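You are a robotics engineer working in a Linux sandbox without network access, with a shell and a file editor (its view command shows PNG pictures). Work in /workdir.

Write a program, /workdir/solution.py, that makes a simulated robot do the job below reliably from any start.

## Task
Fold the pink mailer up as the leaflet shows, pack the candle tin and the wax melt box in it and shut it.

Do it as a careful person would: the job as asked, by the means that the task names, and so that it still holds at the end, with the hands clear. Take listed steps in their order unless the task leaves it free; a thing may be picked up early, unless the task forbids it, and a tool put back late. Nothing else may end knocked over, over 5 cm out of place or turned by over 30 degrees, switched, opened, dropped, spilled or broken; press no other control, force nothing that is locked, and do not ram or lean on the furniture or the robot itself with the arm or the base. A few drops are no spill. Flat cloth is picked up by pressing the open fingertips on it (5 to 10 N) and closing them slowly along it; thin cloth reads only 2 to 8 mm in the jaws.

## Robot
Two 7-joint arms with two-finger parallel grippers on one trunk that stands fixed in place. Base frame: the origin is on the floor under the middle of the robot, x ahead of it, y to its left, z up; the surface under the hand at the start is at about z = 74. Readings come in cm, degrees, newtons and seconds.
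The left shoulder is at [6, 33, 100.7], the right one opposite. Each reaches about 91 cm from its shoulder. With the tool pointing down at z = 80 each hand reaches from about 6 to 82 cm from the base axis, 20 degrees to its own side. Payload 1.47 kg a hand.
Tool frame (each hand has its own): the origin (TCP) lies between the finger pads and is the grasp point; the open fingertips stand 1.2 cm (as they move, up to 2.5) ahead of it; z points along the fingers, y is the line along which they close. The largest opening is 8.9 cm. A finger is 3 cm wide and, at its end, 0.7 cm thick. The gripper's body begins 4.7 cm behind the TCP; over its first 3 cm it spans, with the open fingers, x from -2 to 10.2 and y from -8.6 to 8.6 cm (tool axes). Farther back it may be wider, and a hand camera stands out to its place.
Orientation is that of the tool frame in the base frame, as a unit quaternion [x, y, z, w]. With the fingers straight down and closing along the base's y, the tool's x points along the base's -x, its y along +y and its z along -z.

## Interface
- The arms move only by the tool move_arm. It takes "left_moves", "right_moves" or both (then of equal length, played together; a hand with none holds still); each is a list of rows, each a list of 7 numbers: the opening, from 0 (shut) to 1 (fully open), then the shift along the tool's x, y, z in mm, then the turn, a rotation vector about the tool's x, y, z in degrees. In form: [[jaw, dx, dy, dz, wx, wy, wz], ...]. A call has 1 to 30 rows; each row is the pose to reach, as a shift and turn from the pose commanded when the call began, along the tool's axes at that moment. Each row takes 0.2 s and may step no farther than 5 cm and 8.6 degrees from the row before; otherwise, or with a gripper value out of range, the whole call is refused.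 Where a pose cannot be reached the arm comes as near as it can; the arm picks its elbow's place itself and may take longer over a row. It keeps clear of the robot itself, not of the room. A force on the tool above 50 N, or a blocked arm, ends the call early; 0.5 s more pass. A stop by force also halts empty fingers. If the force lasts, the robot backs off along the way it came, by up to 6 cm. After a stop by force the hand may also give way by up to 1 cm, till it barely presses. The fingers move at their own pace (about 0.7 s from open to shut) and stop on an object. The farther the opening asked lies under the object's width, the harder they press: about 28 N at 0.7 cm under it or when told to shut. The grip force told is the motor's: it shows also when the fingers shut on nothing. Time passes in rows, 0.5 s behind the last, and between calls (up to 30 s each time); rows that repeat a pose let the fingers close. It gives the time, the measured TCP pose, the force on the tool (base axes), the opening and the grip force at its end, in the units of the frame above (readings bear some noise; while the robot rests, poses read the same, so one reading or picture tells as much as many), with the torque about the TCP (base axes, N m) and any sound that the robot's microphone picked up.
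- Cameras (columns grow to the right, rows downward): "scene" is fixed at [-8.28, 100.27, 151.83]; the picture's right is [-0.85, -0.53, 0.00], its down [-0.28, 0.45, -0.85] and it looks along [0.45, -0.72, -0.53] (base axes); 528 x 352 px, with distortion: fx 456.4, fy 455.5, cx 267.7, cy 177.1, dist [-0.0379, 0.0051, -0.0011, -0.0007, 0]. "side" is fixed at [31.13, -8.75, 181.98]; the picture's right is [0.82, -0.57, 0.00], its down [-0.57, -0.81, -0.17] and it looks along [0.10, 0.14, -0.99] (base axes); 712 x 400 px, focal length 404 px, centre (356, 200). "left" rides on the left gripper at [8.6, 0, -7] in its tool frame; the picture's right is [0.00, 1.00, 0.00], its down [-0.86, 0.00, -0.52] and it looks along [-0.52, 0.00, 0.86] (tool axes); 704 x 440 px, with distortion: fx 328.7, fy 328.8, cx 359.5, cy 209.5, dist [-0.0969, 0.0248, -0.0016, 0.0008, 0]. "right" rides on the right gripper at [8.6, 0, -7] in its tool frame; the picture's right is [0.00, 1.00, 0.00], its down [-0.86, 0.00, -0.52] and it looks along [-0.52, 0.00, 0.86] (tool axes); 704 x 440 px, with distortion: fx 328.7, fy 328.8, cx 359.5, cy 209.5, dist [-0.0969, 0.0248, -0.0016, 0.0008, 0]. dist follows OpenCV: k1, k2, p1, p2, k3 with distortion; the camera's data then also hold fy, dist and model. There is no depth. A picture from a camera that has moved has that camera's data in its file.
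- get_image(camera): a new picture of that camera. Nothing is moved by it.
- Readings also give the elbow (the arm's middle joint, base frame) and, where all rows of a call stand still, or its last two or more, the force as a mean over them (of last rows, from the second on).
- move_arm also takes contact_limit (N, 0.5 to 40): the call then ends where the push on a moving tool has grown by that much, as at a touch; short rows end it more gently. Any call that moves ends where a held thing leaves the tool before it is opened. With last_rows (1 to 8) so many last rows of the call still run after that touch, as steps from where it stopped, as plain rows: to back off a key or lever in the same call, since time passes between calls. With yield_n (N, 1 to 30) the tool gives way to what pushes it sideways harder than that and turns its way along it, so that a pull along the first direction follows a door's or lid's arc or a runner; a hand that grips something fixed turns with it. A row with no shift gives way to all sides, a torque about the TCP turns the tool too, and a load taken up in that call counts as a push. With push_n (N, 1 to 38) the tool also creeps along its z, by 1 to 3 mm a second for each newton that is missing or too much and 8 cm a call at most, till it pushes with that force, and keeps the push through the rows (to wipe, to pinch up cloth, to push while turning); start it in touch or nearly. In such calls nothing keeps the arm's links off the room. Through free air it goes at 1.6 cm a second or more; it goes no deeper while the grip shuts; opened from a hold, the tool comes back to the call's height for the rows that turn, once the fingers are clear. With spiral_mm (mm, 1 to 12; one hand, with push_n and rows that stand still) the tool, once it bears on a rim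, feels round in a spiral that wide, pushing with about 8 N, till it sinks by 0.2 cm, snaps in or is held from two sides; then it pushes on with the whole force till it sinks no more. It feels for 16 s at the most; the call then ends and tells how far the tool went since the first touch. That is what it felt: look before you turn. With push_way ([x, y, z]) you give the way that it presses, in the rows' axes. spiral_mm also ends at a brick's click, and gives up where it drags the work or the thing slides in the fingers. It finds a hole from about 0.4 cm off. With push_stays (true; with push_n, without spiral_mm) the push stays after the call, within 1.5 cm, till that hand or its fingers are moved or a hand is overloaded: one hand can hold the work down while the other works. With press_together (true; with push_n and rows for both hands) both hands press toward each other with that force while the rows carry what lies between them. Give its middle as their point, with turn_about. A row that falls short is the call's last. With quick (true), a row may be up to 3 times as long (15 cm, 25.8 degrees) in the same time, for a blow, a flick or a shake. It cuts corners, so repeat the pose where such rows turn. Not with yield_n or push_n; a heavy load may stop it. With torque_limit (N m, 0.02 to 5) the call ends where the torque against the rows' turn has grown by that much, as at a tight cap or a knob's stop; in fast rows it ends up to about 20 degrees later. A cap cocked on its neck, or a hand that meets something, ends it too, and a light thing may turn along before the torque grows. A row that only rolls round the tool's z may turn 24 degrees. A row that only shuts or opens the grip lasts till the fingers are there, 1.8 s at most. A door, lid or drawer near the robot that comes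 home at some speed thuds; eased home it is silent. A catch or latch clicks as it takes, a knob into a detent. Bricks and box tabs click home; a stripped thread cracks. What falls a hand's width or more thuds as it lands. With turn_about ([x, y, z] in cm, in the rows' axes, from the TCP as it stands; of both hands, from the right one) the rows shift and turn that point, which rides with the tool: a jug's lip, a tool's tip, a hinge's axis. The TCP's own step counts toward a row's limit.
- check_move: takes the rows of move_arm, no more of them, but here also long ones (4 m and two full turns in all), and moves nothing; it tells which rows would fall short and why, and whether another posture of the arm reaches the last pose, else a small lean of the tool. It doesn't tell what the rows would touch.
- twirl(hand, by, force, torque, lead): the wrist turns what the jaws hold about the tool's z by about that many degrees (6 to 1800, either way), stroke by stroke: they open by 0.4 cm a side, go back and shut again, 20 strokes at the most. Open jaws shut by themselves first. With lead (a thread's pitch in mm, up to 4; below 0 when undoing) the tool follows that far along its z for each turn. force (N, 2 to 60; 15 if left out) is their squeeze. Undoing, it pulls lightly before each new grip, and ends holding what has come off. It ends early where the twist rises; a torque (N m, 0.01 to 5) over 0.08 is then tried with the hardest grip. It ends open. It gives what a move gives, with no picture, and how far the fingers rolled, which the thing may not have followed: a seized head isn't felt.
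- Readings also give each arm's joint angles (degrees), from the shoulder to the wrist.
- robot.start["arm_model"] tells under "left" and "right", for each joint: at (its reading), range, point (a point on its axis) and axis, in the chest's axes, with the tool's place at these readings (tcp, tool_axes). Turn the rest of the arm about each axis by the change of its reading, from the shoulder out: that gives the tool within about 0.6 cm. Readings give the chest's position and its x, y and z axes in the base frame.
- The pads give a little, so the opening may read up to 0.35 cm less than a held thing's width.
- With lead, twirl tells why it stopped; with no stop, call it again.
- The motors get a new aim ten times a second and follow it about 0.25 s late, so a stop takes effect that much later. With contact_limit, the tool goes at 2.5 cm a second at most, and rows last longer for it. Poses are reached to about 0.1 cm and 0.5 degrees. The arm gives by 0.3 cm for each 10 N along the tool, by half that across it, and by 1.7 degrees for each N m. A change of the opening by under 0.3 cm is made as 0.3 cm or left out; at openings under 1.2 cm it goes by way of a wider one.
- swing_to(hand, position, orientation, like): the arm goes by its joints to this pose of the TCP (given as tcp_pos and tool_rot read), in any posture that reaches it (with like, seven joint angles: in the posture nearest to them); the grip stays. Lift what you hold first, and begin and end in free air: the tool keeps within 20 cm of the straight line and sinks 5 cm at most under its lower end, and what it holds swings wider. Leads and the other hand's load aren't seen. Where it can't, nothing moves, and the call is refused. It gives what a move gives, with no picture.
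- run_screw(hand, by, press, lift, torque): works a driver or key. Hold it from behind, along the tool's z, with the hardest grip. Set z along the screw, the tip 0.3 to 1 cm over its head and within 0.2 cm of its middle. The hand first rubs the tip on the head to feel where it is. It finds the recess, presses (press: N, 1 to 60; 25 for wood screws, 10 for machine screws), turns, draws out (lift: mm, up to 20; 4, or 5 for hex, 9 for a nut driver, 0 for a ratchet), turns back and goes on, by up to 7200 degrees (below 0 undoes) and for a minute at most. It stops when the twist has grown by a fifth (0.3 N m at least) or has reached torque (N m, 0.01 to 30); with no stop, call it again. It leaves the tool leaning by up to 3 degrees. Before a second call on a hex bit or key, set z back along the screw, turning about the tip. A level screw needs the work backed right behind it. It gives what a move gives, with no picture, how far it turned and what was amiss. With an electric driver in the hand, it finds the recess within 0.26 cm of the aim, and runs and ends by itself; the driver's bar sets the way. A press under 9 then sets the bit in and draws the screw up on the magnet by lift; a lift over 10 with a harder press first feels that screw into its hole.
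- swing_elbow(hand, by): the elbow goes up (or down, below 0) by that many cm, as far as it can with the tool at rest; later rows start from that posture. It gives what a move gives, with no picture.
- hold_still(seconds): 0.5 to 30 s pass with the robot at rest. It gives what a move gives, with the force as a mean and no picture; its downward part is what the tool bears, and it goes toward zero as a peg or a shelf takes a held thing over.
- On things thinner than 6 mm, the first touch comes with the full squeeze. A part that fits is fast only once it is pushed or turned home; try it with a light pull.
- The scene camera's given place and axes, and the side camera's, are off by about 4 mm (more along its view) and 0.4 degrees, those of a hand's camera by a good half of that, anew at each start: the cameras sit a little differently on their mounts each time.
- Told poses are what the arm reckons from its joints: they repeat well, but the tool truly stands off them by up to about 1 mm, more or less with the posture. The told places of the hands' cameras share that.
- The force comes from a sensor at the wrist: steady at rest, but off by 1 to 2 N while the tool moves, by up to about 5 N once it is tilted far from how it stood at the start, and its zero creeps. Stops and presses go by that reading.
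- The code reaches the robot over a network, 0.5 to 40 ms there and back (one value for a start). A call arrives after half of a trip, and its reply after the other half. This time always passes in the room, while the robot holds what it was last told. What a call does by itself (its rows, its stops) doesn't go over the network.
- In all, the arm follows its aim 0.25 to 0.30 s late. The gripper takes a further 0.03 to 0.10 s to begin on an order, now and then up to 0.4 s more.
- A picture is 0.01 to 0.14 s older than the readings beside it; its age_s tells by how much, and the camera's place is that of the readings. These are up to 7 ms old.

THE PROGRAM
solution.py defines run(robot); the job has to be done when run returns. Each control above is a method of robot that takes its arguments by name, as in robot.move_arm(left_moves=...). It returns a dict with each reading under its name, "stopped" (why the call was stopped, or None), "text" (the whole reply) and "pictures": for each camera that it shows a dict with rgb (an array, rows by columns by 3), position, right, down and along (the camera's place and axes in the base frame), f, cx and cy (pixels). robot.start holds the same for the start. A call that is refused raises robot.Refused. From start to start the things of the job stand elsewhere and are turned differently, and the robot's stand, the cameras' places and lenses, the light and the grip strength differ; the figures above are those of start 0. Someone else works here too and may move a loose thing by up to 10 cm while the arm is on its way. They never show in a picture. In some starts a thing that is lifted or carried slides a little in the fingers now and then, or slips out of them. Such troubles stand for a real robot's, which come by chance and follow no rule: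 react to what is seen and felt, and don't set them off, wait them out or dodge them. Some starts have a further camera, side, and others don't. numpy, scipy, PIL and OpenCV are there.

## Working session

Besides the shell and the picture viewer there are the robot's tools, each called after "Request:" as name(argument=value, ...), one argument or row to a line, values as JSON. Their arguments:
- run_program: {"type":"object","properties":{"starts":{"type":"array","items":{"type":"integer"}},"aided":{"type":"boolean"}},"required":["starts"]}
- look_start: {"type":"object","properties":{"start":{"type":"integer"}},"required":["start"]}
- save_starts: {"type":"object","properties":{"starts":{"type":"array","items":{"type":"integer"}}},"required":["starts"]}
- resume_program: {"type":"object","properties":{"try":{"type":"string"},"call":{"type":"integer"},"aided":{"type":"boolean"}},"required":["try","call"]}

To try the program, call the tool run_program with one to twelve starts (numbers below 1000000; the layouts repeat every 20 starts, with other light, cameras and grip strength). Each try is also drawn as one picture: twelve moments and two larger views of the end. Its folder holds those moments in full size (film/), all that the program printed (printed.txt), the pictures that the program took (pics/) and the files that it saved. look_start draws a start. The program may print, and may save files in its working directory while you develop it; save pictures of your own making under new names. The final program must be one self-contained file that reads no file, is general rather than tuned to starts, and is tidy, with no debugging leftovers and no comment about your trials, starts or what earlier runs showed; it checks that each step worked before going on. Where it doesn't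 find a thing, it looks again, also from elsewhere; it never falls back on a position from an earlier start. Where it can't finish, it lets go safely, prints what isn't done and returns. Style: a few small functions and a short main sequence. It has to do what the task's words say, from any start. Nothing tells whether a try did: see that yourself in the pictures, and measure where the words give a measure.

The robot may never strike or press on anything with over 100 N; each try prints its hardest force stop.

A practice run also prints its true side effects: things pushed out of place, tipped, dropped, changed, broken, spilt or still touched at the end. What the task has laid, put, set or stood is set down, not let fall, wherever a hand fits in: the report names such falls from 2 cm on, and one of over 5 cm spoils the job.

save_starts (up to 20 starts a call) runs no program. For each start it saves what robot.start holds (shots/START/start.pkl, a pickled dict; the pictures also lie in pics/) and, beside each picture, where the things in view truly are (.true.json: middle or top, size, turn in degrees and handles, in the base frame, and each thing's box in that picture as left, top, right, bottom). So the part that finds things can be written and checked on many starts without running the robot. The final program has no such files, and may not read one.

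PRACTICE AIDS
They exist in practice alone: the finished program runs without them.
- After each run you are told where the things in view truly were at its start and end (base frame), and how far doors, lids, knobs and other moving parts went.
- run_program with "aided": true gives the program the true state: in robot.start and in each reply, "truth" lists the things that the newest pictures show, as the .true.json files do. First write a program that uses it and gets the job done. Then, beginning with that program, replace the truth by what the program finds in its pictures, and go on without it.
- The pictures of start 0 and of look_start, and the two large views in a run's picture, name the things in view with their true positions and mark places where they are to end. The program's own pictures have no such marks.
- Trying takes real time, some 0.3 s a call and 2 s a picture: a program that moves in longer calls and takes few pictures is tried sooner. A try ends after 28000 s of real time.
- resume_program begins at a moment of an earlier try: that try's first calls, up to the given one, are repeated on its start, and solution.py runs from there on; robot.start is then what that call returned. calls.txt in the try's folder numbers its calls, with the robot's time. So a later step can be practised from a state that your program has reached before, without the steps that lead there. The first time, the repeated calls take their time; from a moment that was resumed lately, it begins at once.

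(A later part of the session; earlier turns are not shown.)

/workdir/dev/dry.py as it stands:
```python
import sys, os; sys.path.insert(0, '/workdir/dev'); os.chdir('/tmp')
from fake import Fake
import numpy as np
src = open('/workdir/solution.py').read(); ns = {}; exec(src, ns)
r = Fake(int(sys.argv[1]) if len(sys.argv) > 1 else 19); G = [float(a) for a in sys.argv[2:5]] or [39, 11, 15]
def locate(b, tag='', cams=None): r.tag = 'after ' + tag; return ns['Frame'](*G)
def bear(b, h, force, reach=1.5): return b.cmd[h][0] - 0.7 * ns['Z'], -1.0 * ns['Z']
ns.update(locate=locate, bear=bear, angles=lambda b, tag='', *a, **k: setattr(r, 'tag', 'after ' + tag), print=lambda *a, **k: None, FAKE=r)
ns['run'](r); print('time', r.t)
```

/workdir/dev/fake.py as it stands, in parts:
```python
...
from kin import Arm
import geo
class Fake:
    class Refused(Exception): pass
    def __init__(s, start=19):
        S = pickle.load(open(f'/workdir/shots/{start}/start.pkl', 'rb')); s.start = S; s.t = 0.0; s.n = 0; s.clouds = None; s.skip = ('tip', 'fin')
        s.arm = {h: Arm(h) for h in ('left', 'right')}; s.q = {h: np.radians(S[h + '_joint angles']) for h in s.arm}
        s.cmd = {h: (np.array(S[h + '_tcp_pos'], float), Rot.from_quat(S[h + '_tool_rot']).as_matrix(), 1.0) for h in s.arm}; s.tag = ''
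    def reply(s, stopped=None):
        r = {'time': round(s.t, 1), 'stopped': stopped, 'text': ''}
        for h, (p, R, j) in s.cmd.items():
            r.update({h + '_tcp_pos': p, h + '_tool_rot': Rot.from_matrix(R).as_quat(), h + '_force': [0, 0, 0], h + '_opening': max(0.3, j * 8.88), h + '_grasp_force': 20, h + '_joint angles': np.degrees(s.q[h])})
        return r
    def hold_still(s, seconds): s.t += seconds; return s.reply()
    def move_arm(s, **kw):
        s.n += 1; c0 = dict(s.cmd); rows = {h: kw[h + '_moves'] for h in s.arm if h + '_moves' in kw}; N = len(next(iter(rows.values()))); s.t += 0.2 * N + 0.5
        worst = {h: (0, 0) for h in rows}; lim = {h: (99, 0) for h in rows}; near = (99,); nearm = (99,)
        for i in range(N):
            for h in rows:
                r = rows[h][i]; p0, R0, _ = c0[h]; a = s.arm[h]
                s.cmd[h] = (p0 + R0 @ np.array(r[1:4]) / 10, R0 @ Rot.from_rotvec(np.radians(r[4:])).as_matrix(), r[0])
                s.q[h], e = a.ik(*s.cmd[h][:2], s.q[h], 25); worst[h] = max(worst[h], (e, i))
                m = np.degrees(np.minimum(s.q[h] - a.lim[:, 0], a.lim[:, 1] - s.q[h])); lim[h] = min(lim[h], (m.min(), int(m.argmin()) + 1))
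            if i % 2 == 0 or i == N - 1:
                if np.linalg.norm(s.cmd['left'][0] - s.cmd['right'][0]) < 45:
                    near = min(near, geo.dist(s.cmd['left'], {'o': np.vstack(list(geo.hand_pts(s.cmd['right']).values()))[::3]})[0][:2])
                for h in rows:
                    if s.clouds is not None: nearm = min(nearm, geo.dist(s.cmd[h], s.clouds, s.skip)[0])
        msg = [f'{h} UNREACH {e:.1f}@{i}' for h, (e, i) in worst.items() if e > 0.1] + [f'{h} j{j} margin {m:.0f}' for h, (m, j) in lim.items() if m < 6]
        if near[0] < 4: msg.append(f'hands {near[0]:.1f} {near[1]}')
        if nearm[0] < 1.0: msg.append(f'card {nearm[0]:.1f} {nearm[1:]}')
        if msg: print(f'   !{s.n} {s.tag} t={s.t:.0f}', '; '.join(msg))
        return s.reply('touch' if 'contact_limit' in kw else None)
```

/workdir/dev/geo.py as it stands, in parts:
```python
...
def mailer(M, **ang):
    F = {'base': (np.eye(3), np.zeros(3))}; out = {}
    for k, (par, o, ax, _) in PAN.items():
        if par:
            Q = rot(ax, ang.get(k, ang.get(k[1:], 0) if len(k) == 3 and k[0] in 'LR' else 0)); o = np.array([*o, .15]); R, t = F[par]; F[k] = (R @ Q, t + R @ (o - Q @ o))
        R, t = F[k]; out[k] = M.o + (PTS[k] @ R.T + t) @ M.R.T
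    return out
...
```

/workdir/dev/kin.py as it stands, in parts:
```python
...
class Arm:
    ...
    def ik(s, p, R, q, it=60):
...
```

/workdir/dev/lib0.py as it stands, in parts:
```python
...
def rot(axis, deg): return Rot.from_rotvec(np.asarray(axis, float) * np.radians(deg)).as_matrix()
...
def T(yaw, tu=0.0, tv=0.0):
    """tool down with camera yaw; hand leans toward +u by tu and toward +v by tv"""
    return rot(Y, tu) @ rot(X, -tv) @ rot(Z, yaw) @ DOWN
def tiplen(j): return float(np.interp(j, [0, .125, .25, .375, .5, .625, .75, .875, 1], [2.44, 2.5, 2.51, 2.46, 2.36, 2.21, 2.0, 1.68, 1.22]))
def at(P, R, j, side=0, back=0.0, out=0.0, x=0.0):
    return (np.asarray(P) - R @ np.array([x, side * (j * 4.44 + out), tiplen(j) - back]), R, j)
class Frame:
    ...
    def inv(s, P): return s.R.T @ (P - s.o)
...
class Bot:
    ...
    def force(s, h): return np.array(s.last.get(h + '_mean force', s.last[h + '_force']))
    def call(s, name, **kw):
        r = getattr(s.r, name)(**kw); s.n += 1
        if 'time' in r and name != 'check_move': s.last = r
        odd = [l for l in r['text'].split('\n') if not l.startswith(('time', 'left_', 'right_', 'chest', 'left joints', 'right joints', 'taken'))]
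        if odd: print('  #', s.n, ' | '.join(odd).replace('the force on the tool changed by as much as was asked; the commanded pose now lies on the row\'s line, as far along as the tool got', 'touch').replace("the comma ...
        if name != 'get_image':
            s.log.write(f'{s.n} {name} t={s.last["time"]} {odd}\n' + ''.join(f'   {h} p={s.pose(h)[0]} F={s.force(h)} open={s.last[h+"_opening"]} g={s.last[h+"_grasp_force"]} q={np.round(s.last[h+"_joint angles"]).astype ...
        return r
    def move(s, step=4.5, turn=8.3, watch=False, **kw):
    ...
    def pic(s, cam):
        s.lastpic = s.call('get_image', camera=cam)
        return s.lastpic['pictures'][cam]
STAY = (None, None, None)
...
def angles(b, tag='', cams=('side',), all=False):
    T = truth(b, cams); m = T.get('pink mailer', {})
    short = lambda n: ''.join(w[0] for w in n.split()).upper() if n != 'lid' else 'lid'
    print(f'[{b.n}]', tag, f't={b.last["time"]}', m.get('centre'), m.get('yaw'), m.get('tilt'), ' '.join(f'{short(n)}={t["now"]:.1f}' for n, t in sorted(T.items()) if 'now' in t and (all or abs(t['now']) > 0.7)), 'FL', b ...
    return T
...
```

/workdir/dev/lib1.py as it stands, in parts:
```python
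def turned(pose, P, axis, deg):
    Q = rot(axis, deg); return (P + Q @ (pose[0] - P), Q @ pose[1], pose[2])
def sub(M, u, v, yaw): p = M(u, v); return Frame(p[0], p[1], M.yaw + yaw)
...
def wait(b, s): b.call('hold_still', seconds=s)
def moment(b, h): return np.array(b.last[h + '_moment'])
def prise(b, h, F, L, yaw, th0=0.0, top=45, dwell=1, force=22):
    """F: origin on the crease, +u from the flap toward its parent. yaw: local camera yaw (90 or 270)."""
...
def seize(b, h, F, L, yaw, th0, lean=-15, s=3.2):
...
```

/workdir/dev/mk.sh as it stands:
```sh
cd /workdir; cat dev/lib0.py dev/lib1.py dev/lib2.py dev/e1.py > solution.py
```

View /workdir/v/a.png

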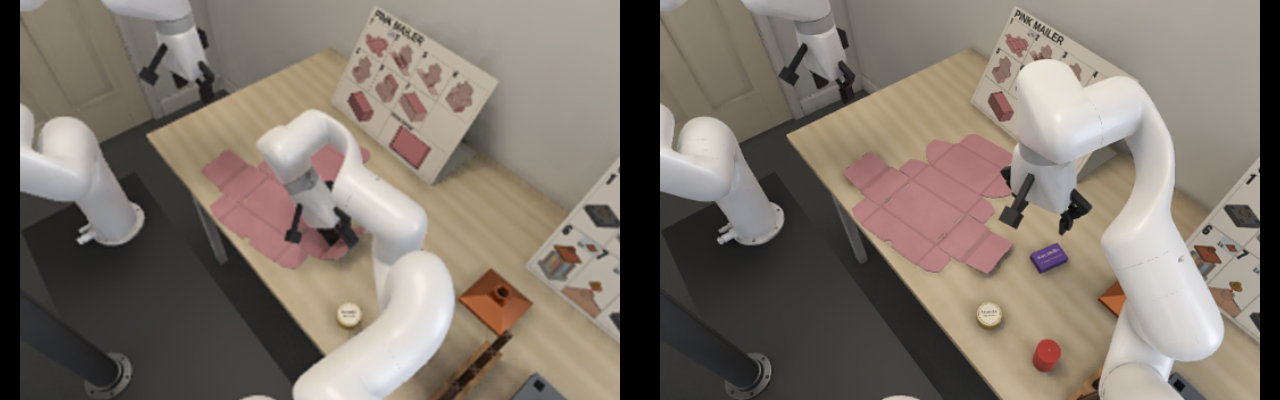

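```bash
cd /workdir
cat > dev/lib2.py <<'E'
SIDE = {'left': 1, 'right': -1}
def heading(R): return np.degrees(np.arctan2(-R[1, 0], -R[0, 0]))
def home(b, h, M, yaw, where=(-2, 24, 20)):
    """Swing the hand, elbow up, to its waiting place beside the mailer."""
    s = SIDE[h]; p = M(where[0], s * where[1], where[2]); R = M.R @ T(yaw); az = np.degrees(np.arctan2(p[1] - 33 * s, p[0] - 6))
    q7 = (s * (M.yaw + yaw - az)) % 360 - 180; q = b.last[h + '_joint angles']
    if b.cmd[h][0][2] < 86: b.move(**{h: (np.r_[b.cmd[h][0][:2], 86], None, None)})
    if abs(q[2]) < 45 and abs(q[4]) < 100 and abs(q[6] - q7) < 60: b.move(**{h: (p, R, None)}); return
    b.call('swing_to', hand=h, position=list(map(float, p)), orientation=list(map(float, Rot.from_matrix(R).as_quat())), like=[-s * az, 5, 0, 120, 0, 60, float(q7)])
    b.cmd[h] = b.pose(h)
def drag(b, h, M, G, yaw=90):
    b.move(**{h: [at(M(0, 0, 8), M.R @ T(yaw), 0.9), at(M(0, 0, 0.8), M.R @ T(yaw), 0.9)]})
    b.move(**{h: at(M(0, 0, -1), M.R @ T(yaw), 0.9)}, contact_limit=5, step=0.2)
    b.move(**{h: [STAY] * 3}, push_n=12)
    p = b.cmd[h][0]; d = G.o - M.o; d = d * (1 + 1.2 / max(np.linalg.norm(d), 1.5)); a = G.yaw - M.yaw; a += np.clip(a, -4, 4)
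    b.move(**{h: [(p + d, rot(Z, a) @ M.R @ T(yaw), None), STAY]}, step=1.5, turn=4, push_n=12); print('drag', b.force(h))
    b.move(**{h: (b.cmd[h][0] + 10 * Z, None, None)})
def touch(P, n, R, j, side=0, x=0.0):
    """Pose whose finger (side; 0 = both) touches the plane through P from outside; n points into the card."""
    g = 4.44 * j; t = tiplen(j)
    K = np.array([(a, s * (g + y), t - d) for a in (-1.55, 1.55) for s in ((side,) if side else (1, -1)) for y, d in ((0, 0), (0.7, 0), (1.3, 0.8))])
    ref = np.array([x, side * (g + 0.35), t])
    return (P - R @ ref - n * ((K - ref) @ R.T @ n).max(), R, j)
def hold(b, h, P, R, force=15):
    q = touch(P, -Z, R, 0.0)
    b.move(**{h: [(q[0] + 9 * Z, R, 0.0), (q[0] + 0.7 * Z, R, 0.0)]})
    p, d = bear(b, h, force, 2.0)
    b.move(**{h: [(p + d, None, None)] * 2}); print('hold', h, b.force(h))
def lift(b, h, by=10): b.move(**{h: (b.cmd[h][0] + by * Z, None, None)})
def ray(a): return np.array([-np.cos(np.radians(a)), 0, np.sin(np.radians(a))])
def nudge(F, yaw, E, a, lean, s, j=0.0, deeper=0.0):
    """Leading finger against a flap of angle a whose edge is at E (in F), reaching s past that edge."""
    e = max(a, 90 + lean); n = ray(e + 90)
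    return touch(F(*(E - 0.15 * ray(a + 90) - s * ray(e) + deeper * n)), F.R @ n, F.R @ T(yaw, lean, 0), j, -1 if yaw % 360 == 90 else 1)
def front_wall(b, M, th0):
    F = sub(M, -5.65, -2.6, 0); C = np.array([0, 0, 0.15])
    def pose(a, deeper=0.0): return nudge(F, 270, C + 6.85 * ray(a), a, np.interp(a, [70, 140], [-15, 0]), np.interp(a, [th0, 40, 70], [1.1, 1.3, 1.8]), deeper=deeper)
    q = pose(th0, -1.0)
    b.move(left=[(q[0] + 9 * Z, q[1], 0.0), (q[0] + 2 * Z, q[1], 0.0), (q[0] + 0.3 * Z, q[1], 0.0), pose(th0), pose(th0, 0.2)] + [pose(a, 0.25) for a in [*np.arange(th0 + 4, 50, 4), *np.linspace(50, 130, 11)]] + [STAY]); angles(b, '130', ('scene',))
    b.move(left=[pose(a, 0.25) for a in np.arange(132, 156, 2)], contact_limit=9); angles(b, 'jam', ('scene',))
    p = b.cmd['left'][0]; b.move(left=[(p + 0.5 * F.R @ ray(230), None, None)] * 2); wait(b, 7); angles(b, 'held', ('scene',))
    b.move(left=[pose(a) for a in np.linspace(135, 72, 7)]); lift(b, 'left', 9)
def back_wall(b, M):
    g = (*b.cmd['left'], 0.0); H = M(23.51, 0, 0.15); C = M(5.65, 0, 0.15)
    def pose(a, w, r=17.86):
        q = turned(g, H, -M.R @ Y, w - 75); return (q[0] + C + r * M.R @ ray(180 - a) - H, q[1], 0.0)
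    w = lambda a: np.interp(a, [0, 75, 140], [75, 100, 103])
    r = 17.9
    for a0, a1 in ((0, 30), (30, 75), (75, 120), (120, 135), (135, 143)):
        b.move(left=[pose(a, w(a), r) for a in np.linspace(a0, a1, int((a1 - a0) / 5) + 1)[1:]] + [STAY]); angles(b, f'{a1} pull={-b.force("left") @ M.R @ ray(180 - a1):.1f}', ('scene',))
    wait(b, 7); angles(b, 'held', ('scene',))
    b.move(left=[pose(a, 103, r) for a in np.linspace(135, 83, 9)] + [pose(83, 90, r), STAY]); angles(b, 'back', ('scene',))
    b.move(left=[(None, None, 0.4)] * 2 + [(b.cmd['left'][0] + 6 * Z, None, 0.4)])
def ear(b, h, M, end, wall, top=150, dwell=6):
    """end: -1 front, +1 back. wall: that wall's angle."""
    s = SIDE[h]; up = M.R @ (ray(wall) * [-end, 1, 1]); inward = M.R @ (ray(wall + 90) * [-end, 1, 1]); out = s * M.R @ Y
    H = M(end * 5.65, s * 9, 0.15) + 3.6 * up
    def pose(a, off=0.0):
        c, n = np.cos(np.radians(a)), np.sin(np.radians(a)); N = c * inward - n * out
        R = M.R @ rot(Z, s * end * np.interp(a, [60, 150], [0, 15])) @ T(90 * s, 0, 58 * s)
        return touch(H + 3.8 * (c * out + n * inward) - (0.15 + off) * N, N, R, 0.0, x=1.55)
    q = pose(0, 0.9)
    b.move(**{h: [(q[0] + 8 * out + 6 * Z, q[1], 0.0), (q[0] + 3 * out + 1 * Z, q[1], 0.0), q] + [pose(a) for a in np.linspace(0, top, 13)] + [STAY]}); angles(b, 'ear', ('scene',))
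    wait(b, dwell); q = pose(70, 0.5)
    b.move(**{h: [pose(a) for a in np.linspace(top, 70, 6)] + [(q[0] + 7 * out + 4 * Z, q[1], 0.0)]})
def side_wall(b, h, M, th0=18):
    s = SIDE[h]; F = sub(M, 0, 9.33 * s, -90 * s); yaw = 90 * s % 360; o = 1 if yaw == 90 else -1
    def edge(a, be): return np.array([0, 0, 0.15]) + 6.9 * ray(a) + 0.68 * ray(a + be / 2) + 6.74 * ray(a + be)
    def pose(a, be, lean, over, j=0.0, deeper=0.0): return nudge(F, yaw, edge(a, be), a + be, lean, over, j, deeper)
    def astride(be, lean, over, gap):
        j = 0.5
        for _ in range(6):
            p, R, _j = pose(90, be, lean, over, j); u = F.inv(p + R @ [0, o * 4.44 * j, tiplen(j)])[0]
            j = float(np.clip(j + (u + 0.15 + gap) / 8.88 / np.cos(np.radians(lean)), 0, 1))
        return pose(90, be, lean, over, j)
    q = pose(0, th0, -25, 1.0, deeper=-1.0)
    b.move(**{h: [(q[0] + 9 * Z, q[1], 0.0), (q[0] + 2 * Z, q[1], 0.0), (q[0] + 0.6 * Z, q[1], 0.0), pose(0, th0, -25, 1.0)] + [pose(a, th0 + 37 * min(1, a / 70), np.interp(a, [0, 30], [-25, -35]), np.interp(a, [0, 25], [1.0, 2.3]), deeper=0.15) for a in [*np.arange(3, 24, 3), *np.linspace(24, 90, 10)]] + [STAY]}); angles(b, 'A', ('scene',))
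    b.move(**{h: [pose(90, 65, -35, 2.3, 0.2), pose(90, 70, -35, 2.3, 0.4), astride(75, -35, 2.3, 0.8), STAY]}); angles(b, 'B', ('scene',))
    b.move(**{h: [astride(be, np.interp(be, [75, 130], [-35, 0]), 2.3, np.interp(be, [75, 120], [0.8, 0.2])) for be in np.linspace(75, 150, 11)[1:]] + [STAY]}); angles(b, 'C', ('scene',))
    q = astride(150, 0, 2.3, 0.0); z = F.inv(q[0])[2] + tiplen(q[2])*0
    b.move(**{h: [(F(w / 2 - 0.15 if w > 1 else 0.34, 0, z), q[1], w / 8.88) for w in (2.6, 2.2, 1.8, 1.4, 1.0, 0.5, 0.0, 0.0, 0.0)]}); angles(b, 'D', ('scene',)); print(b.last[h + '_opening'], b.last[h + '_grasp_force'])
    b.move(**{h: [(None, None, 0.35)] * 3}); angles(b, 'open', ('scene',))
    lift(b, h, 9)
E
cat > dev/e1.py <<'E'
def s0(b):
    G = Frame(41, 9, 13); M = locate(b, 'start')
    home(b, 'right', G, -90, (-2, 30, 24)); home(b, 'left', M, 90, (0, 8, 14))
    drag(b, 'left', M, G); M = locate(b, 'dragged')
    home(b, 'left', M, 0, (0, 16, 14)); prise(b, 'left', sub(M, 0, 16.91, -90), 6.74, 90); M = locate(b, 'L inner')
    prise(b, 'left', sub(M, 0, -16.91, 90), 6.74, 270); M = locate(b, 'R inner')
    home(b, 'left', M, 270, (-4, -3, 14)); prise(b, 'left', sub(M, -5.65, -3.5, 0), 6.85, 270); M = locate(b, 'front')
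def s1(b):
    M = locate(b, 's1'); home(b, 'right', M, -180)
    hold(b, 'right', M(3, -6.5, 0.3), M.R @ T(180, 0, -38)); front_wall(b, M, 18); lift(b, 'right'); M = locate(b, 'FW')
def s2(b):
    M = locate(b, 's2'); home(b, 'right', M, -180); home(b, 'left', M, 270, (12, 2, 16))
    prise(b, 'left', sub(M, 23.51, 0, 180), 6.24, 90); M = locate(b, 'tuck')
    prise(b, 'left', sub(M, 23.51, 0, 180), 6.24, 90, 16); M = locate(b, 'tuck')
    seize(b, 'left', sub(M, 23.51, 0, 180), 6.24, 90, 28); M = locate(b, 'seized')
    hold(b, 'right', M(2.5, -15.6, 0.3), M.R @ T(180, 0, -30)); back_wall(b, M); lift(b, 'right'); M = locate(b, 'BW')
def s3(b):
    M = locate(b, 's3')
    for h, o in (('left', 'right'), ('right', 'left')):
        s = SIDE[h]; home(b, h, M, 90 * s); home(b, o, M, 0)
        hold(b, o, M(0, -4 * s, 0.3), M.R @ T(0, 0, -20 * s))
        ear(b, h, M, 1, 81); locate(b, 'back ear'); ear(b, h, M, -1, 82); lift(b, o, 12); M = locate(b, 'front ear')
def s4(b):
    M = locate(b, 's4')
    for h, o in (('right', 'left'), ('left', 'right')):
        s = SIDE[h]; home(b, h, M, 0); home(b, o, M, 0)
        hold(b, o, M(0, -4.5 * s, 0.3), M.R @ T(0, 0, -15 * s))
        side_wall(b, h, M); lift(b, o, 12); M = locate(b, 'side')
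def run(robot):
    b = Bot(robot)
    for s in STAGES: globals()['s' + s](b); print('== stage', s, 'ends at call', b.n)
STAGES = '01234'
E
python3 - <<'E'
s=open('dev/fake.py').read()
s=s.replace("h + '_force': [0, 0, 0],","h + '_force': [0, 0, 0], h + '_moment': [0, 0, 0],")
s=s.replace("    def move_arm(s",'''    def swing_to(s, hand, position, orientation, like):
        s.cmd[hand] = (np.array(position), Rot.from_quat(orientation).as_matrix(), s.cmd[hand][2]); s.t += 2.5
        s.q[hand], e = s.arm[hand].ik(*s.cmd[hand][:2], np.radians(like), 80)
        if e > 0.1: print('   ! swing', s.tag, hand, e)
        return s.reply()
    def move_arm(s''')
s=s.replace("        if msg: print(","        if VERB: msg.append(' '.join(str(np.degrees(s.q[h]).round().astype(int)) for h in rows))\n        if msg: print(").replace("class Fake:","import os; VERB = os.environ.get('V')\nclass Fake:")
s=s.replace("        return s.reply('touch' if","        if 'contact_limit' in kw: s.cmd = {h: ((c0[h][0] + s.cmd[h][0]) / 2, *s.cmd[h][1:]) for h in c0}\n        return s.reply('touch' if")
open('dev/fake.py','w').write(s)
s=open('dev/dry.py').read()
s=s.replace("def locate(b, tag='', cams=None): r.tag = 'after ' + tag; return ns['Frame'](*G)","""import geo
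ST = {'s2': dict(FW=82), 'BW': dict(FW=82, BW=81), 's3': dict(FW=82, BW=81), 's4': dict(FW=82, BW=81, FE=80, BE=80)}
def locate(b, tag='', cams=None):
    r.tag = 'after ' + tag; M = ns['Frame'](*G)
    if tag in ST: r.clouds = {k: v[::2] for k, v in geo.mailer(M, **ST[tag]).items() if k in (('FW', 'LFE', 'RFE') if tag == 's2' else ('FW', 'BW', 'lid', 'TF', 'LLW', 'RLW'))}
    return M""").replace("[39, 11, 15]","[41, 9, 13]")
open('dev/dry.py','w').write(s)
s=open('dev/lib0.py').read()
s=s.replace("'left joints', 'right joints', 'taken'))]","'left joints', 'right joints', 'taken', 'hardest press', 'stops so far'))]")
s=s.replace("        if odd: print(","        if odd and not (len(odd) == 1 and 'as much as was asked' in odd[0]): print(")
open('dev/lib0.py','w').write(s)
E
sh dev/mk.sh; time python3 dev/dry.py
```

```text
   !13 after L inner t=34 hands -4.1 wrist
   !14 after L inner t=36 hands -3.8 wrist
   !15 after L inner t=37 hands -2.7 wrist
   !16 after L inner t=39 hands -0.8 wrist
   !17 after L inner t=45 hands -1.4 wrist
   !18 after L inner t=48 hands -4.1 wrist
   !19 after R inner t=49 hands -3.4 wrist
   !28 after s1 t=78 left j7 margin 0; hands 3.4 back
   !29 after 130 t=81 hands 1.9 back
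   !30 after jam t=82 hands 2.2 back
   !31 after held t=91 left j7 margin 5; hands 3.2 back
   !41 after s2 t=110 left j7 margin 0
   !42 after s2 t=113 left j7 margin 4
   !47 after tuck t=126 left j7 margin 1
   !61 after s3 t=163 right j7 margin 2
   !62 after s3 t=164 right j7 margin 2; card 1.0 ('cam', 'FW')
   !65 after back ear t=182 left j7 margin 4
   !67 after ear t=191 right j7 margin 4
   !69 after front ear t=199 left j7 margin 0
   !70 after front ear t=200 left j7 margin 3; card 1.0 ('cam', 'FW')
   !75 after ear t=227 left j7 margin 0
   !78 after s4 t=235 left j7 margin 1
   !79 after s4 t=236 left j7 margin 0
   !80 after s4 t=242 right j7 margin 0
   !82 after B t=246 right j1 margin 2; hands 3.1 palm
   !83 after C t=248 right j1 margin 2
   !84 after D t=249 right j1 margin 4
   !86 after open t=251 left j7 margin 6; hands 3.9 link-1
   !87 after side t=253 left j7 margin 5
   !88 after side t=257 right j7 margin 6
   !89 after side t=258 right j7 margin 5
   !90 after side t=264 left j7 margin 0
   !92 after B t=268 hands 3.2 link-1
   !96 after open t=273 hands 3.9 link-1
time 272.90000000000003
real	0m4.254s
user	0m3.995s
sys	0m0.123s
```

```bash
cd /workdir; python3 - <<'E'
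s=open('dev/lib2.py').read()
s=s.replace("F = sub(M, -5.65, -2.6, 0); C","F = sub(M, -5.65, -4, 0); C")
a=s.index("def front_wall"); c=s.index("def back_wall")
s=s[:a]+s[a:c].replace("left","right")+s[c:]
s=s.replace("""    b.move(**{h: [(None, None, 0.35)] * 3}); angles(b, 'open', ('scene',))
    lift(b, h, 9)
""","""def let_go(b, h):
    b.move(**{h: [(None, None, 0.35)] * 3}); angles(b, 'open', ('scene',))
    lift(b, h, 9)
""")
open('dev/lib2.py','w').write(s)
E
cat > dev/e1.py <<'E'
def s0(b):
    G = Frame(41, 9, 13); M = locate(b, 'start')
    home(b, 'right', G, -90, (-10, 42, 28)); home(b, 'left', M, 90, (0, 8, 14))
    drag(b, 'left', M, G); M = locate(b, 'dragged')
    home(b, 'left', M, 0, (0, 16, 14)); prise(b, 'left', sub(M, 0, 16.91, -90), 6.74, 90); M = locate(b, 'L inner')
    prise(b, 'left', sub(M, 0, -16.91, 90), 6.74, 270); M = locate(b, 'R inner')
    home(b, 'left', M, 90, (-4, -3, 14)); prise(b, 'left', sub(M, -5.65, -3.5, 0), 6.85, 90); M = locate(b, 'front')
def s1(b):
    M = locate(b, 's1'); home(b, 'left', M, 180, (3, 14, 14)); home(b, 'right', M, -90, (-10, 12, 16))
    hold(b, 'left', M(3, 6.5, 0.3), M.R @ T(180, 0, 38)); front_wall(b, M, 18); lift(b, 'left'); M = locate(b, 'FW')
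def s2(b):
    M = locate(b, 's2'); home(b, 'right', M, -180, (2, 26, 18)); home(b, 'left', M, 90, (12, 2, 16))
    prise(b, 'left', sub(M, 23.51, 0, 180), 6.24, 270); M = locate(b, 'tuck')
    prise(b, 'left', sub(M, 23.51, 0, 180), 6.24, 270, 16); M = locate(b, 'tuck')
    seize(b, 'left', sub(M, 23.51, 0, 180), 6.24, 270, 28); M = locate(b, 'seized')
    hold(b, 'right', M(2.5, -15.6, 0.3), M.R @ T(180, 0, -30)); back_wall(b, M); lift(b, 'right'); b.move(left=(M(2, 24, 29), None, None)); M = locate(b, 'BW')
def s3(b):
    M = locate(b, 's3')
    for h, o in (('left', 'right'), ('right', 'left')):
        s = SIDE[h]; home(b, h, M, 90 * s); home(b, o, M, 90 * s, (-1, 20, 20))
        hold(b, o, M(0, -4.5 * s, 0.3), M.R @ T(90 * s, 0, -12 * s))
        ear(b, h, M, 1, 81); locate(b, 'back ear'); ear(b, h, M, -1, 82); lift(b, o, 12); M = locate(b, 'front ear')
def s4(b):
    M = locate(b, 's4'); home(b, 'right', M, 0); home(b, 'left', M, 270, (-1, 14, 16))
    hold(b, 'left', M(0, 5.5, 0.3), M.R @ T(270, 0, 12))
    side_wall(b, 'right', M); lift(b, 'left', 12); M = locate(b, 'side')
def s5(b):
    M = locate(b, 's5'); home(b, 'left', M, 0)
    side_wall(b, 'left', M); let_go(b, 'left'); let_go(b, 'right'); M = locate(b, 'side')
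def run(robot):
    b = Bot(robot)
    for s in STAGES: globals()['s' + s](b); print('== stage', s, 'ends at call', b.n)
STAGES = '012345'
E
sh dev/mk.sh; time python3 dev/dry.py
```

```text
   !31 after s1 t=82 hands 3.7 palm2
   !32 after 130 t=84 hands 2.4 palm
   !33 after jam t=85 hands 2.7 palm2
   !34 after held t=94 hands 3.5 palm2
   !85 after s4 t=245 right j7 margin 0
   !87 after B t=249 right j1 margin 2; hands 2.8 back
   !88 after C t=251 right j1 margin 2
   !90 after s5 t=261 left j7 margin 0
   !96 after open t=270 right j1 margin 4
time 271.0
real	0m3.965s
user	0m3.943s
sys	0m0.082s
```

```bash
cd /workdir; sed -i 's/G = Frame(41, 9, 13)/G = Frame(41, 10, 0)/; s/home(b, .left., M, 0, (0, 16, 14)); prise(b, .left., sub(M, 0, 16.91, -90), 6.74, 90)/home(b, "left", M, 180, (0, 16, 14)); prise(b, "left", sub(M, 0, 16.91, -90), 6.74, 270)/; s/sub(M, 0, -16.91, 90), 6.74, 270/sub(M, 0, -16.91, 90), 6.74, 90/' dev/e1.py; sed -i 's/\[41, 9, 13\]/[41, 10, 0]/' dev/dry.py; sh dev/mk.sh; python3 dev/dry.py; sed -i "s/^STAGES = .*/STAGES = '012'/" dev/e1.py; sh dev/mk.sh
```

```text
   !31 after s1 t=82 hands 3.7 palm2
   !32 after 130 t=84 hands 2.4 palm
   !33 after jam t=85 hands 2.7 palm2
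   !34 after held t=94 hands 3.5 palm2
   !51 after tuck t=137 left UNREACH 0.2@1
   !69 after back ear t=188 left j7 margin 6
   !85 after s4 t=245 right j7 margin 0
   !87 after B t=249 right j1 margin 0; hands 2.8 back
   !88 after C t=251 right j1 margin 0
   !92 after B t=265 left j7 margin 0
   !93 after C t=267 left j7 margin 1
   !94 after D t=268 left j7 margin 2
   !95 after open t=269 left j7 margin 1
   !96 after open t=270 right j1 margin 2
time 271.0
```

Request:
run_program(
  starts=[19],
  aided=true,
)

```text
start 19: the program ran to its end; ended at 168 s after 96 calls; force stops 1, the hardest at 50 N; side effects: none; picture: runs/031_start19/film.png
truly, at the start (base frame, cm): pink mailer middle [42.1, 11.2, 74.1], turned -82.0 degrees; candle tin middle [33.5, -20.5, 75.3], turned -38.0 degrees; pink mailer inside top [42.5, 11.2, 74.3], turned -82.0 degrees; wax melt box middle [53.2, -18.7, 75.0], turned -15.0 degrees; grooved post middle [48.7, -44.0, 80.8], turned -90.0 degrees; lantern roof middle [59.9, -38.0, 76.7], turned -90.0 degrees; grooved post middle [44.2, -44.0, 80.8], turned -90.0 degrees; grooved post middle [39.7, -44.0, 80.8], turned -90.0 degrees; pink mailer left outer wall middle [40.3, 23.8, 74.1], turned to -0.0 degrees (shut 90.0, open 0.0); red pillar candle middle [35.9, -34.0, 77.5], turned 90.0 degrees; pink mailer left wall top middle [39.8, 27.6, 74.1], turned to 0.0 degrees (shut 90.0, open 0.0); pink mailer left back ear middle [49.4, 23.8, 74.1], turned to 0.0 degrees (shut 90.0, open 0.0); pink mailer left front ear middle [31.6, 21.3, 74.1], turned to -0.0 degrees (shut 90.0, open 0.0); pink mailer left inner wall middle [39.2, 31.3, 74.1], turned to 0.0 degrees (shut 90.0, open 0.0); pink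 mailer back wall middle [51.2, 12.5, 74.1], turned to -0.0 degrees (shut 90.0, open 0.0); post holder middle [41.9, -44.0, 75.2], turned -90.0 degrees
truly, at the end (base frame, cm): pink mailer middle [40.5, 9.0, 74.2], turned -84.0 degrees; candle tin middle [33.5, -20.5, 75.3], turned -38.0 degrees; pink mailer inside top [40.9, 9.0, 74.3], turned -84.0 degrees; wax melt box middle [53.2, -18.7, 75.0], turned -15.0 degrees; pink mailer right lid wing middle [49.8, -0.9, 86.3], turned to 0.1 degrees (shut 90.0, open 0.0); pink mailer right back ear middle [48.1, -1.8, 77.4], turned to -1.1 degrees (shut 90.0, open 0.0); pink mailer right inner wall middle [42.6, -11.1, 75.2], turned to 15.9 degrees (shut 90.0, open 0.0); pink mailer right wall top middle [42.2, -7.5, 74.2], turned to 1.2 degrees (shut 90.0, open 0.0); pink mailer right outer wall middle [41.8, -3.8, 74.1], turned to -0.0 degrees (shut 90.0, open 0.0); pink mailer right front ear middle [32.8, -3.4, 74.2], turned to 0.1 degrees (shut 90.0, open 0.0); pink mailer lid middle [48.6, 9.8, 86.3], turned to 1.3 degrees (shut 90.0, open 0.0); pink mailer back wall middle [46.9, 9.6, 77.5], turned to 77.7 degrees (shut 90.0, open 0.0); pink mailer tuck flap middle [50.2, 10.0, 94.7], turned to 1.3 degrees (shut 90.0, open 0.0); pink mailer left lid wing middle [47.5, 20.5, 86.3], turned to 0.2 degrees (shut 90.0, open 0.0); pink mailer front wall middle [31.5, 8.0, 74.2], turned to 0.0 degrees (shut 90.0, open 0.0); pink mailer left inner wall middle [38.4, 29.1, 75.0], turned to 15.6 degrees (shut 90.0, open 0.0)
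truly, parts that move: pink mailer left outer wall turns from 90 (shut) to 0 (open) degrees: -0 at the start, -0.1 to 0.2 on the way, 0.1 at the end; pink mailer left wall top turns from 90 (shut) to 0 (open) degrees: 0 at the start, -1.2 to 0.6 on the way, -1.1 at the end; pink mailer left back ear turns from 90 (shut) to 0 (open) degrees: 0 at the start, -1.1 to 0.2 on the way, -1.1 at the end; pink mailer left front ear turns from 90 (shut) to 0 (open) degrees: -0 at the start, -0 to 0.1 on the way, 0.1 at the end; pink mailer left inner wall turns from 90 (shut) to 0 (open) degrees: 0 at the start, 0 to 43.4 on the way, 15.6 at the end; pink mailer back wall turns from 90 (shut) to 0 (open) degrees: -0 at the start, -0 to 137.2 on the way, 77.7 at the end; pink mailer front wall turns from 90 (shut) to 0 (open) degrees: 0 at the start, 0 to 0.1 on the way, 0 at the end; pink mailer left lid wing turns from 90 (shut) to 0 (open) degrees: 0 at the start, 0 to 0.2 on the way, 0.2 at the end
IW=15.6 RWT=-1.1 FL [ 0.4  0.4 -0.3] FR [ 0.   0.3 -0.2]
hold left [ 1.1 -0.3 12.5]
[45] 130 t=79.4 [41.3, 9.3, 74.1] -84.0 0 LIW=15.5 LWT=-1.1 RWT=-1.1 FL [ 0.9 -0.1 12.5] FR [ 0.   0.1 -0.5]
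[47] jam t=82.4 [41.3, 9.3, 74.1] -84.0 0 LIW=15.5 LWT=-1.1 RWT=-1.1 FL [ 1.1 -0.5 12.6] FR [-0.1  0.   0.1]
[50] held t=90.9 [41.3, 9.3, 74.1] -84.0 0 LIW=15.5 LWT=-1.1 RWT=-1.1 FL [ 0.99 -0.27 12.65] FR [-0.38  0.16 -0.1 ]
[54] FW t=95.1 [41.2, 9.3, 74.1] -84.0 0 LIW=15.5 LWT=-1.1 RWT=-1.1 FL [1.1 0.5 0.3] FR [ 0.2  0.1 -0.2]
== stage 1 ends at call 54
[55] s2 t=95.1 [41.2, 9.3, 74.1] -84.0 0 LIW=15.5 LWT=-1.1 RWT=-1.1 FL [1.1 0.5 0.3] FR [ 0.2  0.1 -0.2]
  bear z=0.02 k=11 f=[ 0.93 -0.1   5.93] lever=-1.19 tilt=-2.5
  squeezed [-4.04 -1.2  20.3 ] -0.5422956595493799 6.05 14.2
  prised [-6.03 -0.71 22.62] 5.63 11.2
[65] tuck t=117.6 [41.1, 9.2, 74.2] -84.0 0 RIW=15.8 RWT=-1.0 TF=15.8 FL [-0.3  0.2  0. ] FR [ 0.   0.3 -0.4]
  bear z=-0.01 k=13 f=[1.6  0.63 6.54] lever=-0.94 tilt=0.0
  squeezed [-3.27 -0.57 18.9 ] -0.4805861327607451 5.95 12.4
  prised [-6.43  0.05 22.68] 5.31 10.5
[72] tuck t=133.5 [40.5, 9.2, 74.2] -84.0 0 RIW=15.8 RWT=-1.0 TF=30.0 FL [-0.3  0.2 -0.2] FR [-0.2  0.3 -0.5]
[74] seized t=136.9 [40.6, 9.0, 74.2] -84.0 0 RIW=15.9 RWT=-1.0 TF=74.0 FL [0.26 0.08 1.2 ] FR [-0.04  0.18 -0.23]
hold right [ 0.2  0.  12.5]
[80] 30 pull=0.9 t=144.7 [40.6, 9.0, 74.5] -84.0 0 BW=22.4 lid=11.1 RIW=15.9 ROW=-2.9 RWT=3.5 TF=50.9 FL [-0.1  0.  -1.7] FR [ 0.3  0.  12.8]
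[82] 75 pull=0.6 t=147.3 [40.6, 9.0, 74.4] -84.0 0 BW=69.4 lid=8.0 RIW=15.9 ROW=-1.6 RWT=2.5 TF=22.8 FL [ 0.8  0.4 -0.8] FR [ 0.3  0.1 12.8]
[84] 120 pull=1.7 t=149.9 [40.5, 9.0, 74.4] -84.0 0 BW=116.0 lid=5.6 RIW=15.9 ROW=-1.7 RWT=2.3 TF=-19.1 FL [ 2.  -0.1 -0.8] FR [ 0.   0.2 12.9]
[86] 135 pull=-1.8 t=151.3 [40.5, 9.0, 74.2] -84.0 0 BW=131.0 lid=5.2 RIW=15.9 RWT=2.1 TF=-32.8 FL [ 0.1 -1.7  2.5] FR [ 0.3  0.4 12.7]
[88] 143 pull=-1.0 t=152.3 [40.5, 9.0, 74.2] -84.0 0 BW=136.3 lid=9.6 RBE=-2.0 RIW=15.9 RWT=2.0 TF=-42.2 FL [ 1.1 -1.9  2.8] FR [ 0.2  0.5 12.4]
[90] held t=159.8 [40.6, 9.0, 74.2] -84.0 0 BW=137.2 lid=8.4 RBE=-3.7 RIW=15.9 RWT=2.0 TF=-42.2 FL [ 0.83 -2.13  2.39] FR [ 0.15  0.39 12.59]
[92] back t=162.8 [40.6, 9.0, 74.2] -84.0 0 BW=81.1 LBE=-1.1 lid=2.3 RBE=-1.1 RIW=15.9 RWT=1.9 TF=6.7 FL [-0.4  0.7  0.7] FR [ 0.1  0.3 12.7]
[96] BW t=167.8 [40.5, 9.0, 74.2] -84.0 0 BW=77.7 LIW=15.6 lid=1.3 RBE=-1.1 RIW=15.9 RWT=1.2 TF=1.3 FL [-0.2  0.7  0.1] FR [-0.5  0.4 -0.3]
== stage 2 ends at call 96
```

```bash
cd /workdir; head -24 runs/031_start19/printed.txt | cut -c1-200;  grep -A2 -E '^(2[7-9]|3[0-7]) ' runs/031_start19/log.txt | grep -v right | cut -c1-170 | sed 's/stopped in row/SR/; s/the force on the tool//'
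```

```text
[1] start t=0.0 [42.1, 11.2, 74.1] -82.0 0  FL [0. 0. 0.] FR [0. 0. 0.]
drag [ 2.5  4.3 10. ]
  # 8 stopped in row 3 (left hand): the held thing left the tool; 
[10] dragged t=13.2 [41.3, 9.8, 74.2] -84.0 0  FL [0.4 0.  0.3] FR [-0.2  0.4 -0.5]
  bear z=-0.02 k=17 f=[ 0.67 -2.3   9.38] lever=-0.21 tilt=-1.8
  squeezed [-12.1   -4.42  27.  ] -0.1005884347763233 6.56 17.4
  prised [-8.05  0.39 23.36] 6.37 15.5
[19] L inner t=31.8 [41.0, 9.2, 74.2] -84.0 0 LIW=15.3 LWT=-1.2 FL [ 0.2  0.3 -0.2] FR [ 0.   0.3 -0.4]
  bear z=0.02 k=14 f=[1.2  2.04 6.88] lever=-0.48 tilt=-2.0
  squeezed [-2.09  0.21 20.1 ] -0.6291033450483913 6.48 11.5
  prised [-5.79 -2.34 22.02] 6.11 12.6
[26] R inner t=49.8 [41.0, 9.3, 74.2] -85.0 0 RIW=15.3 RWT=-1.2 FL [0.2 0.2 0.1] FR [-0.4  0.3 -0.3]
  bear z=0.02 k=16 f=[-0.44  3.14  9.04] lever=-0.15 tilt=-1.7
  squeezed [-12.54   3.37  27.9 ] 0.3855688476819664 6.72 16.6
  # 33 stopped in row 2 (left hand): the force on the tool passed its limit at 50 N (the readings are from after the stop); 
  prised [-2.83  1.97  7.  ] 6.08 6.6
[35] front t=61.7 [41.3, 9.3, 74.2] -84.0 0 LWT=-1.1 RIW=15.6 RWT=-1.1 FL [ 0.4  0.4 -0.3] FR [ 0.   0.3 -0.2]
== stage 0 ends at call 35
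[36] s1 t=61.7 [41.3, 9.3, 74.2] -84.0 0 LWT=-1.1 RIW=15.6 RWT=-1.1 FL [ 0.4  0.4 -0.3] FR [ 0.   0.3 -0.2]
hold left [ 1.1 -0.3 12.5]
[45] 130 t=79.4 [41.3, 9.3, 74.1] -84.0 0 LIW=15.5 LWT=-1.1 RWT=-1.1 FL [ 0.9 -0.1 12.5] FR [ 0.   0.1 -0.5]
[47] jam t=82.4 [41.3, 9.3, 74.1] -84.0 0 LIW=15.5 LWT=-1.1 RWT=-1.1 FL [ 1.1 -0.5 12.6] FR [-0.1  0.   0.1]
[50] held t=90.9 [41.3, 9.3, 74.1] -84.0 0 LIW=15.5 LWT=-1.1 RWT=-1.1 FL [ 0.99 -0.27 12.65] FR [-0.38  0.16 -0.1 ]
[54] FW t=95.1 [41.2, 9.3, 74.1] -84.0 0 LIW=15.5 LWT=-1.1 RWT=-1.1 FL [1.1 0.5 0.3] FR [ 0.2  0.1 -0.2]
27 move_arm t=50.6 []
   left p=[ 43.08 -11.65  85.98] F=[0.  0.1 0. ] open=8.03 g=0.1 q=[39 29 14 97 -9 57 62]
28 swing_to t=53.4 []
   left p=[37.29  5.95 87.95] F=[0.2 0.2 0.1] open=8.03 g=0.0 q=[ 36  -4   4 137   0  47 -44]
29 move_arm t=55.0 []
   left p=[31.97  4.97 76.68] F=[0.5 0.3 0. ] open=7.2 g=0.2 q=[ 39   7   8 148  -5  24 -33]
30 move_arm t=56.8 ["SR 6 (left hand):  changed by as much as was asked; the commanded pose now lies on the row's line, as far along as t
   left p=[32.07  4.95 76.04] F=[-0.9  0.4  1.8] open=7.2 g=0.2 q=[ 39   9   8 148  -6  23 -32]
31 move_arm t=57.9 []
   left p=[32.09  4.93 75.92] F=[-0.23  3.39  9.04] open=7.33 g=2.8 q=[ 39   9   8 148  -7  22 -31]
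32 move_arm t=59.7 []
   left p=[31.95  4.89 76.12] F=[-12.8   2.2  27.9] open=6.72 g=16.6 q=[ 39   8   8 148  -7  23 -32]
33 move_arm t=60.5 ['SR 2 (left hand):  passed its limit at 50 N (the readings are from after the stop); the commanded pose is now the me
   left p=[32.11  4.86 76.32] F=[-3.   1.7  7. ] open=6.08 g=6.6 q=[ 39   8   8 148  -7  23 -32]
34 move_arm t=61.7 []
   left p=[31.51  5.01 84.43] F=[ 0.4  0.4 -0.3] open=8.32 g=0.1 q=[ 38  -6  10 147   0  38 -37]
37 move_arm t=62.5 []
   left p=[31.53  4.97 86.02] F=[0.2 0.5 0. ] open=8.32 g=0.0 q=[ 38  -8  10 146   0  42 -37]
```

```bash
cd /workdir; cp dev/e1.py dev/stages.py; cat > dev/e1.py <<'E'
def run(robot):
    b = Bot(robot); h = 'left'; F = sub(Frame(41.0, 9.3, 5.5), -5.65, -3.5, 0); b.jaw[h] = 6.25 / 8.88
    p0, R0 = b.cmd[h]; P = F(0.6, 0, 0.3); acc = np.eye(3)
    def rd(tag): print(tag, 'p', F.inv(b.pose(h)[0]), 'F', F.R.T @ np.array(b.last[h + '_force']), 'M', (F.R.T @ moment(b, h))[1].round(2), b.last[h + '_opening'], b.last[h + '_grasp_force'], np.round(b.last[h + '_joint angles'], 1))
    rd('start')
    b.call('move_arm', left_moves=[[b.jaw[h], 0, 0, 0, 0, 0, 0]] * 2); rd('still')
    for k in range(6):
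        g = (*b.pose(h), 0); q = turned(g, P, F.R @ Y, 1.0)
        b.call('move_arm', left_moves=[[b.jaw[h], *map(float, 10 * g[1].T @ (q[0] - g[0])), *map(float, np.degrees(Rot.from_matrix(g[1].T @ q[1]).as_rotvec()))]]); rd(k)
    angles(b, '', ('scene',)); b.pic('left')
E
sh dev/mk.sh
```

```text
(no output)
```

Request:
resume_program(
  try="031_start19",
  call=32,
  aided=true,
)

```text
start 19: the program ran to its end; ended at 65 s after 9 calls; force stops 0; side effects: mailer is still touched; mailer front is still touched; picture: runs/032_start19/film.png
truly, at the start (base frame, cm): pink mailer middle [42.1, 11.2, 74.1], turned -82.0 degrees; candle tin middle [33.5, -20.5, 75.3], turned -38.0 degrees; pink mailer inside top [42.5, 11.2, 74.3], turned -82.0 degrees; wax melt box middle [53.2, -18.7, 75.0], turned -15.0 degrees; grooved post middle [48.7, -44.0, 80.8], turned -90.0 degrees; lantern roof middle [59.9, -38.0, 76.7], turned -90.0 degrees; grooved post middle [44.2, -44.0, 80.8], turned -90.0 degrees; grooved post middle [39.7, -44.0, 80.8], turned -90.0 degrees; pink mailer left outer wall middle [40.3, 23.8, 74.1], turned to -0.0 degrees (shut 90.0, open 0.0); red pillar candle middle [35.9, -34.0, 77.5], turned 90.0 degrees; pink mailer left wall top middle [39.8, 27.6, 74.1], turned to 0.0 degrees (shut 90.0, open 0.0); pink mailer left back ear middle [49.4, 23.8, 74.1], turned to 0.0 degrees (shut 90.0, open 0.0); pink mailer left front ear middle [31.6, 21.3, 74.1], turned to -0.0 degrees (shut 90.0, open 0.0); pink mailer left inner wall middle [39.2, 31.3, 74.1], turned to 0.0 degrees (shut 90.0, open 0.0); pink mailer back wall middle [51.2, 12.5, 74.1], turned to -0.0 degrees (shut 90.0, open 0.0); post holder middle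 [41.9, -44.0, 75.2], turned -90.0 degrees
truly, at the end (base frame, cm): pink mailer middle [41.3, 9.2, 74.2], turned -85.0 degrees; candle tin middle [33.5, -20.5, 75.3], turned -38.0 degrees; pink mailer inside top [41.7, 9.3, 74.3], turned -85.0 degrees; wax melt box middle [53.2, -18.7, 75.0], turned -15.0 degrees; pink mailer front wall middle [32.3, 8.4, 74.4], turned to 4.0 degrees (shut 90.0, open 0.0); pink mailer right front ear middle [33.5, -3.1, 74.4], turned to 0.2 degrees (shut 90.0, open 0.0); pink mailer right outer wall middle [42.5, -3.5, 74.2], turned to 0.3 degrees (shut 90.0, open 0.0); pink mailer left front ear middle [31.3, 19.8, 74.4], turned to 0.0 degrees (shut 90.0, open 0.0); pink mailer right wall top middle [42.9, -7.3, 74.2], turned to -1.1 degrees (shut 90.0, open 0.0); pink mailer back wall middle [50.4, 10.1, 74.2], turned to -0.1 degrees (shut 90.0, open 0.0); pink mailer left outer wall middle [40.1, 22.0, 74.2], turned to 0.2 degrees (shut 90.0, open 0.0); pink mailer right inner wall middle [43.2, -10.9, 75.0], turned to 15.7 degrees (shut 90.0, open 0.0); pink mailer right back ear middle [51.3, -1.4, 74.2], turned to 0.2 degrees (shut 90.0, open 0.0); pink mailer left wall top middle [39.7, 25.7, 74.2], turned to -1.0 degrees (shut 90.0, open 0.0); pink mailer left back ear middle [49.1, 21.5, 74.2], turned to 0.3 degrees (shut 90.0, open 0.0); grooved post middle [35.2, -44.0, 80.8], turned -90.0 degrees
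truly, parts that move: pink mailer left outer wall turns from 90 (shut) to 0 (open) degrees: -0 at the start, -0.1 to 0.2 on the way, 0.2 at the end; pink mailer left wall top turns from 90 (shut) to 0 (open) degrees: 0 at the start, -1.2 to 0.6 on the way, -1 at the end; pink mailer left back ear turns from 90 (shut) to 0 (open) degrees: 0 at the start, 0 to 0.3 on the way, 0.3 at the end; pink mailer left front ear turns from 90 (shut) to 0 (open) degrees: -0 at the start, -0 to -0 on the way, 0 at the end; pink mailer left inner wall turns from 90 (shut) to 0 (open) degrees: 0 at the start, 0 to 43.4 on the way, 15.3 at the end; pink mailer back wall turns from 90 (shut) to 0 (open) degrees: -0 at the start, -0.1 to -0 on the way, -0.1 at the end; pink mailer front wall turns from 90 (shut) to 0 (open) degrees: 0 at the start, 0 to 4 on the way, 4 at the end; pink mailer left lid wing turns from 90 (shut) to 0 (open) degrees: 0 at the start, 0 to 0.1 on the way, 0.1 at the end
start p [-3.8  -0.01  2.1 ] F [-12.53   3.42  27.9 ] M 0.39 6.72 16.4 [ 38.7   8.4   8.3 148.1  -6.8  22.6 -31.9]
still p [-3.79 -0.01  2.1 ] F [-12.7    3.73  27.6 ] M 0.34 6.72 16.6 [ 38.7   8.4   8.3 148.1  -6.7  22.6 -32. ]
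0 p [-3.39 -0.07  2.15] F [-6.31  1.21 22.8 ] M -0.0 6.56 13.3 [ 38.2   8.7   8.4 147.7  -6.1  22.6 -33.1]
1 p [-3.36 -0.06  2.11] F [-5.62  2.15 20.1 ] M -0.59 6.64 15.3 [ 37.7   8.9   8.7 147.3  -5.4  23.1 -33.9]
2 p [-3.32 -0.06  2.14] F [-5.56  1.74 19.6 ] M -0.63 6.64 15.8 [ 37.    9.    9.2 147.   -3.8  23.6 -35.5]
3 p [-3.27 -0.09  2.24] F [-5.58  1.54 19.3 ] M -0.54 6.64 15.6 [ 36.1   9.2   9.9 146.4  -2.   24.7 -37.4]
4 p [-3.21 -0.08  2.27] F [-5.32  1.11 18.4 ] M -0.54 6.64 15.0 [ 35.3   9.3  10.5 145.7  -0.3  25.9 -39.2]
5 p [-3.16 -0.07  2.34] F [-5.6   1.34 18.9 ] M -0.57 6.69 15.5 [ 34.5   9.5  10.9 145.1   1.2  27.  -40.8]
[8]  t=65.2 [41.3, 9.2, 74.2] -85.0 0 FW=4.0 LWT=-1.0 RIW=15.7 RWT=-1.1 FL [-5.7  0.8 18.9] FR [ 0.1  0.1 -0.2]
```

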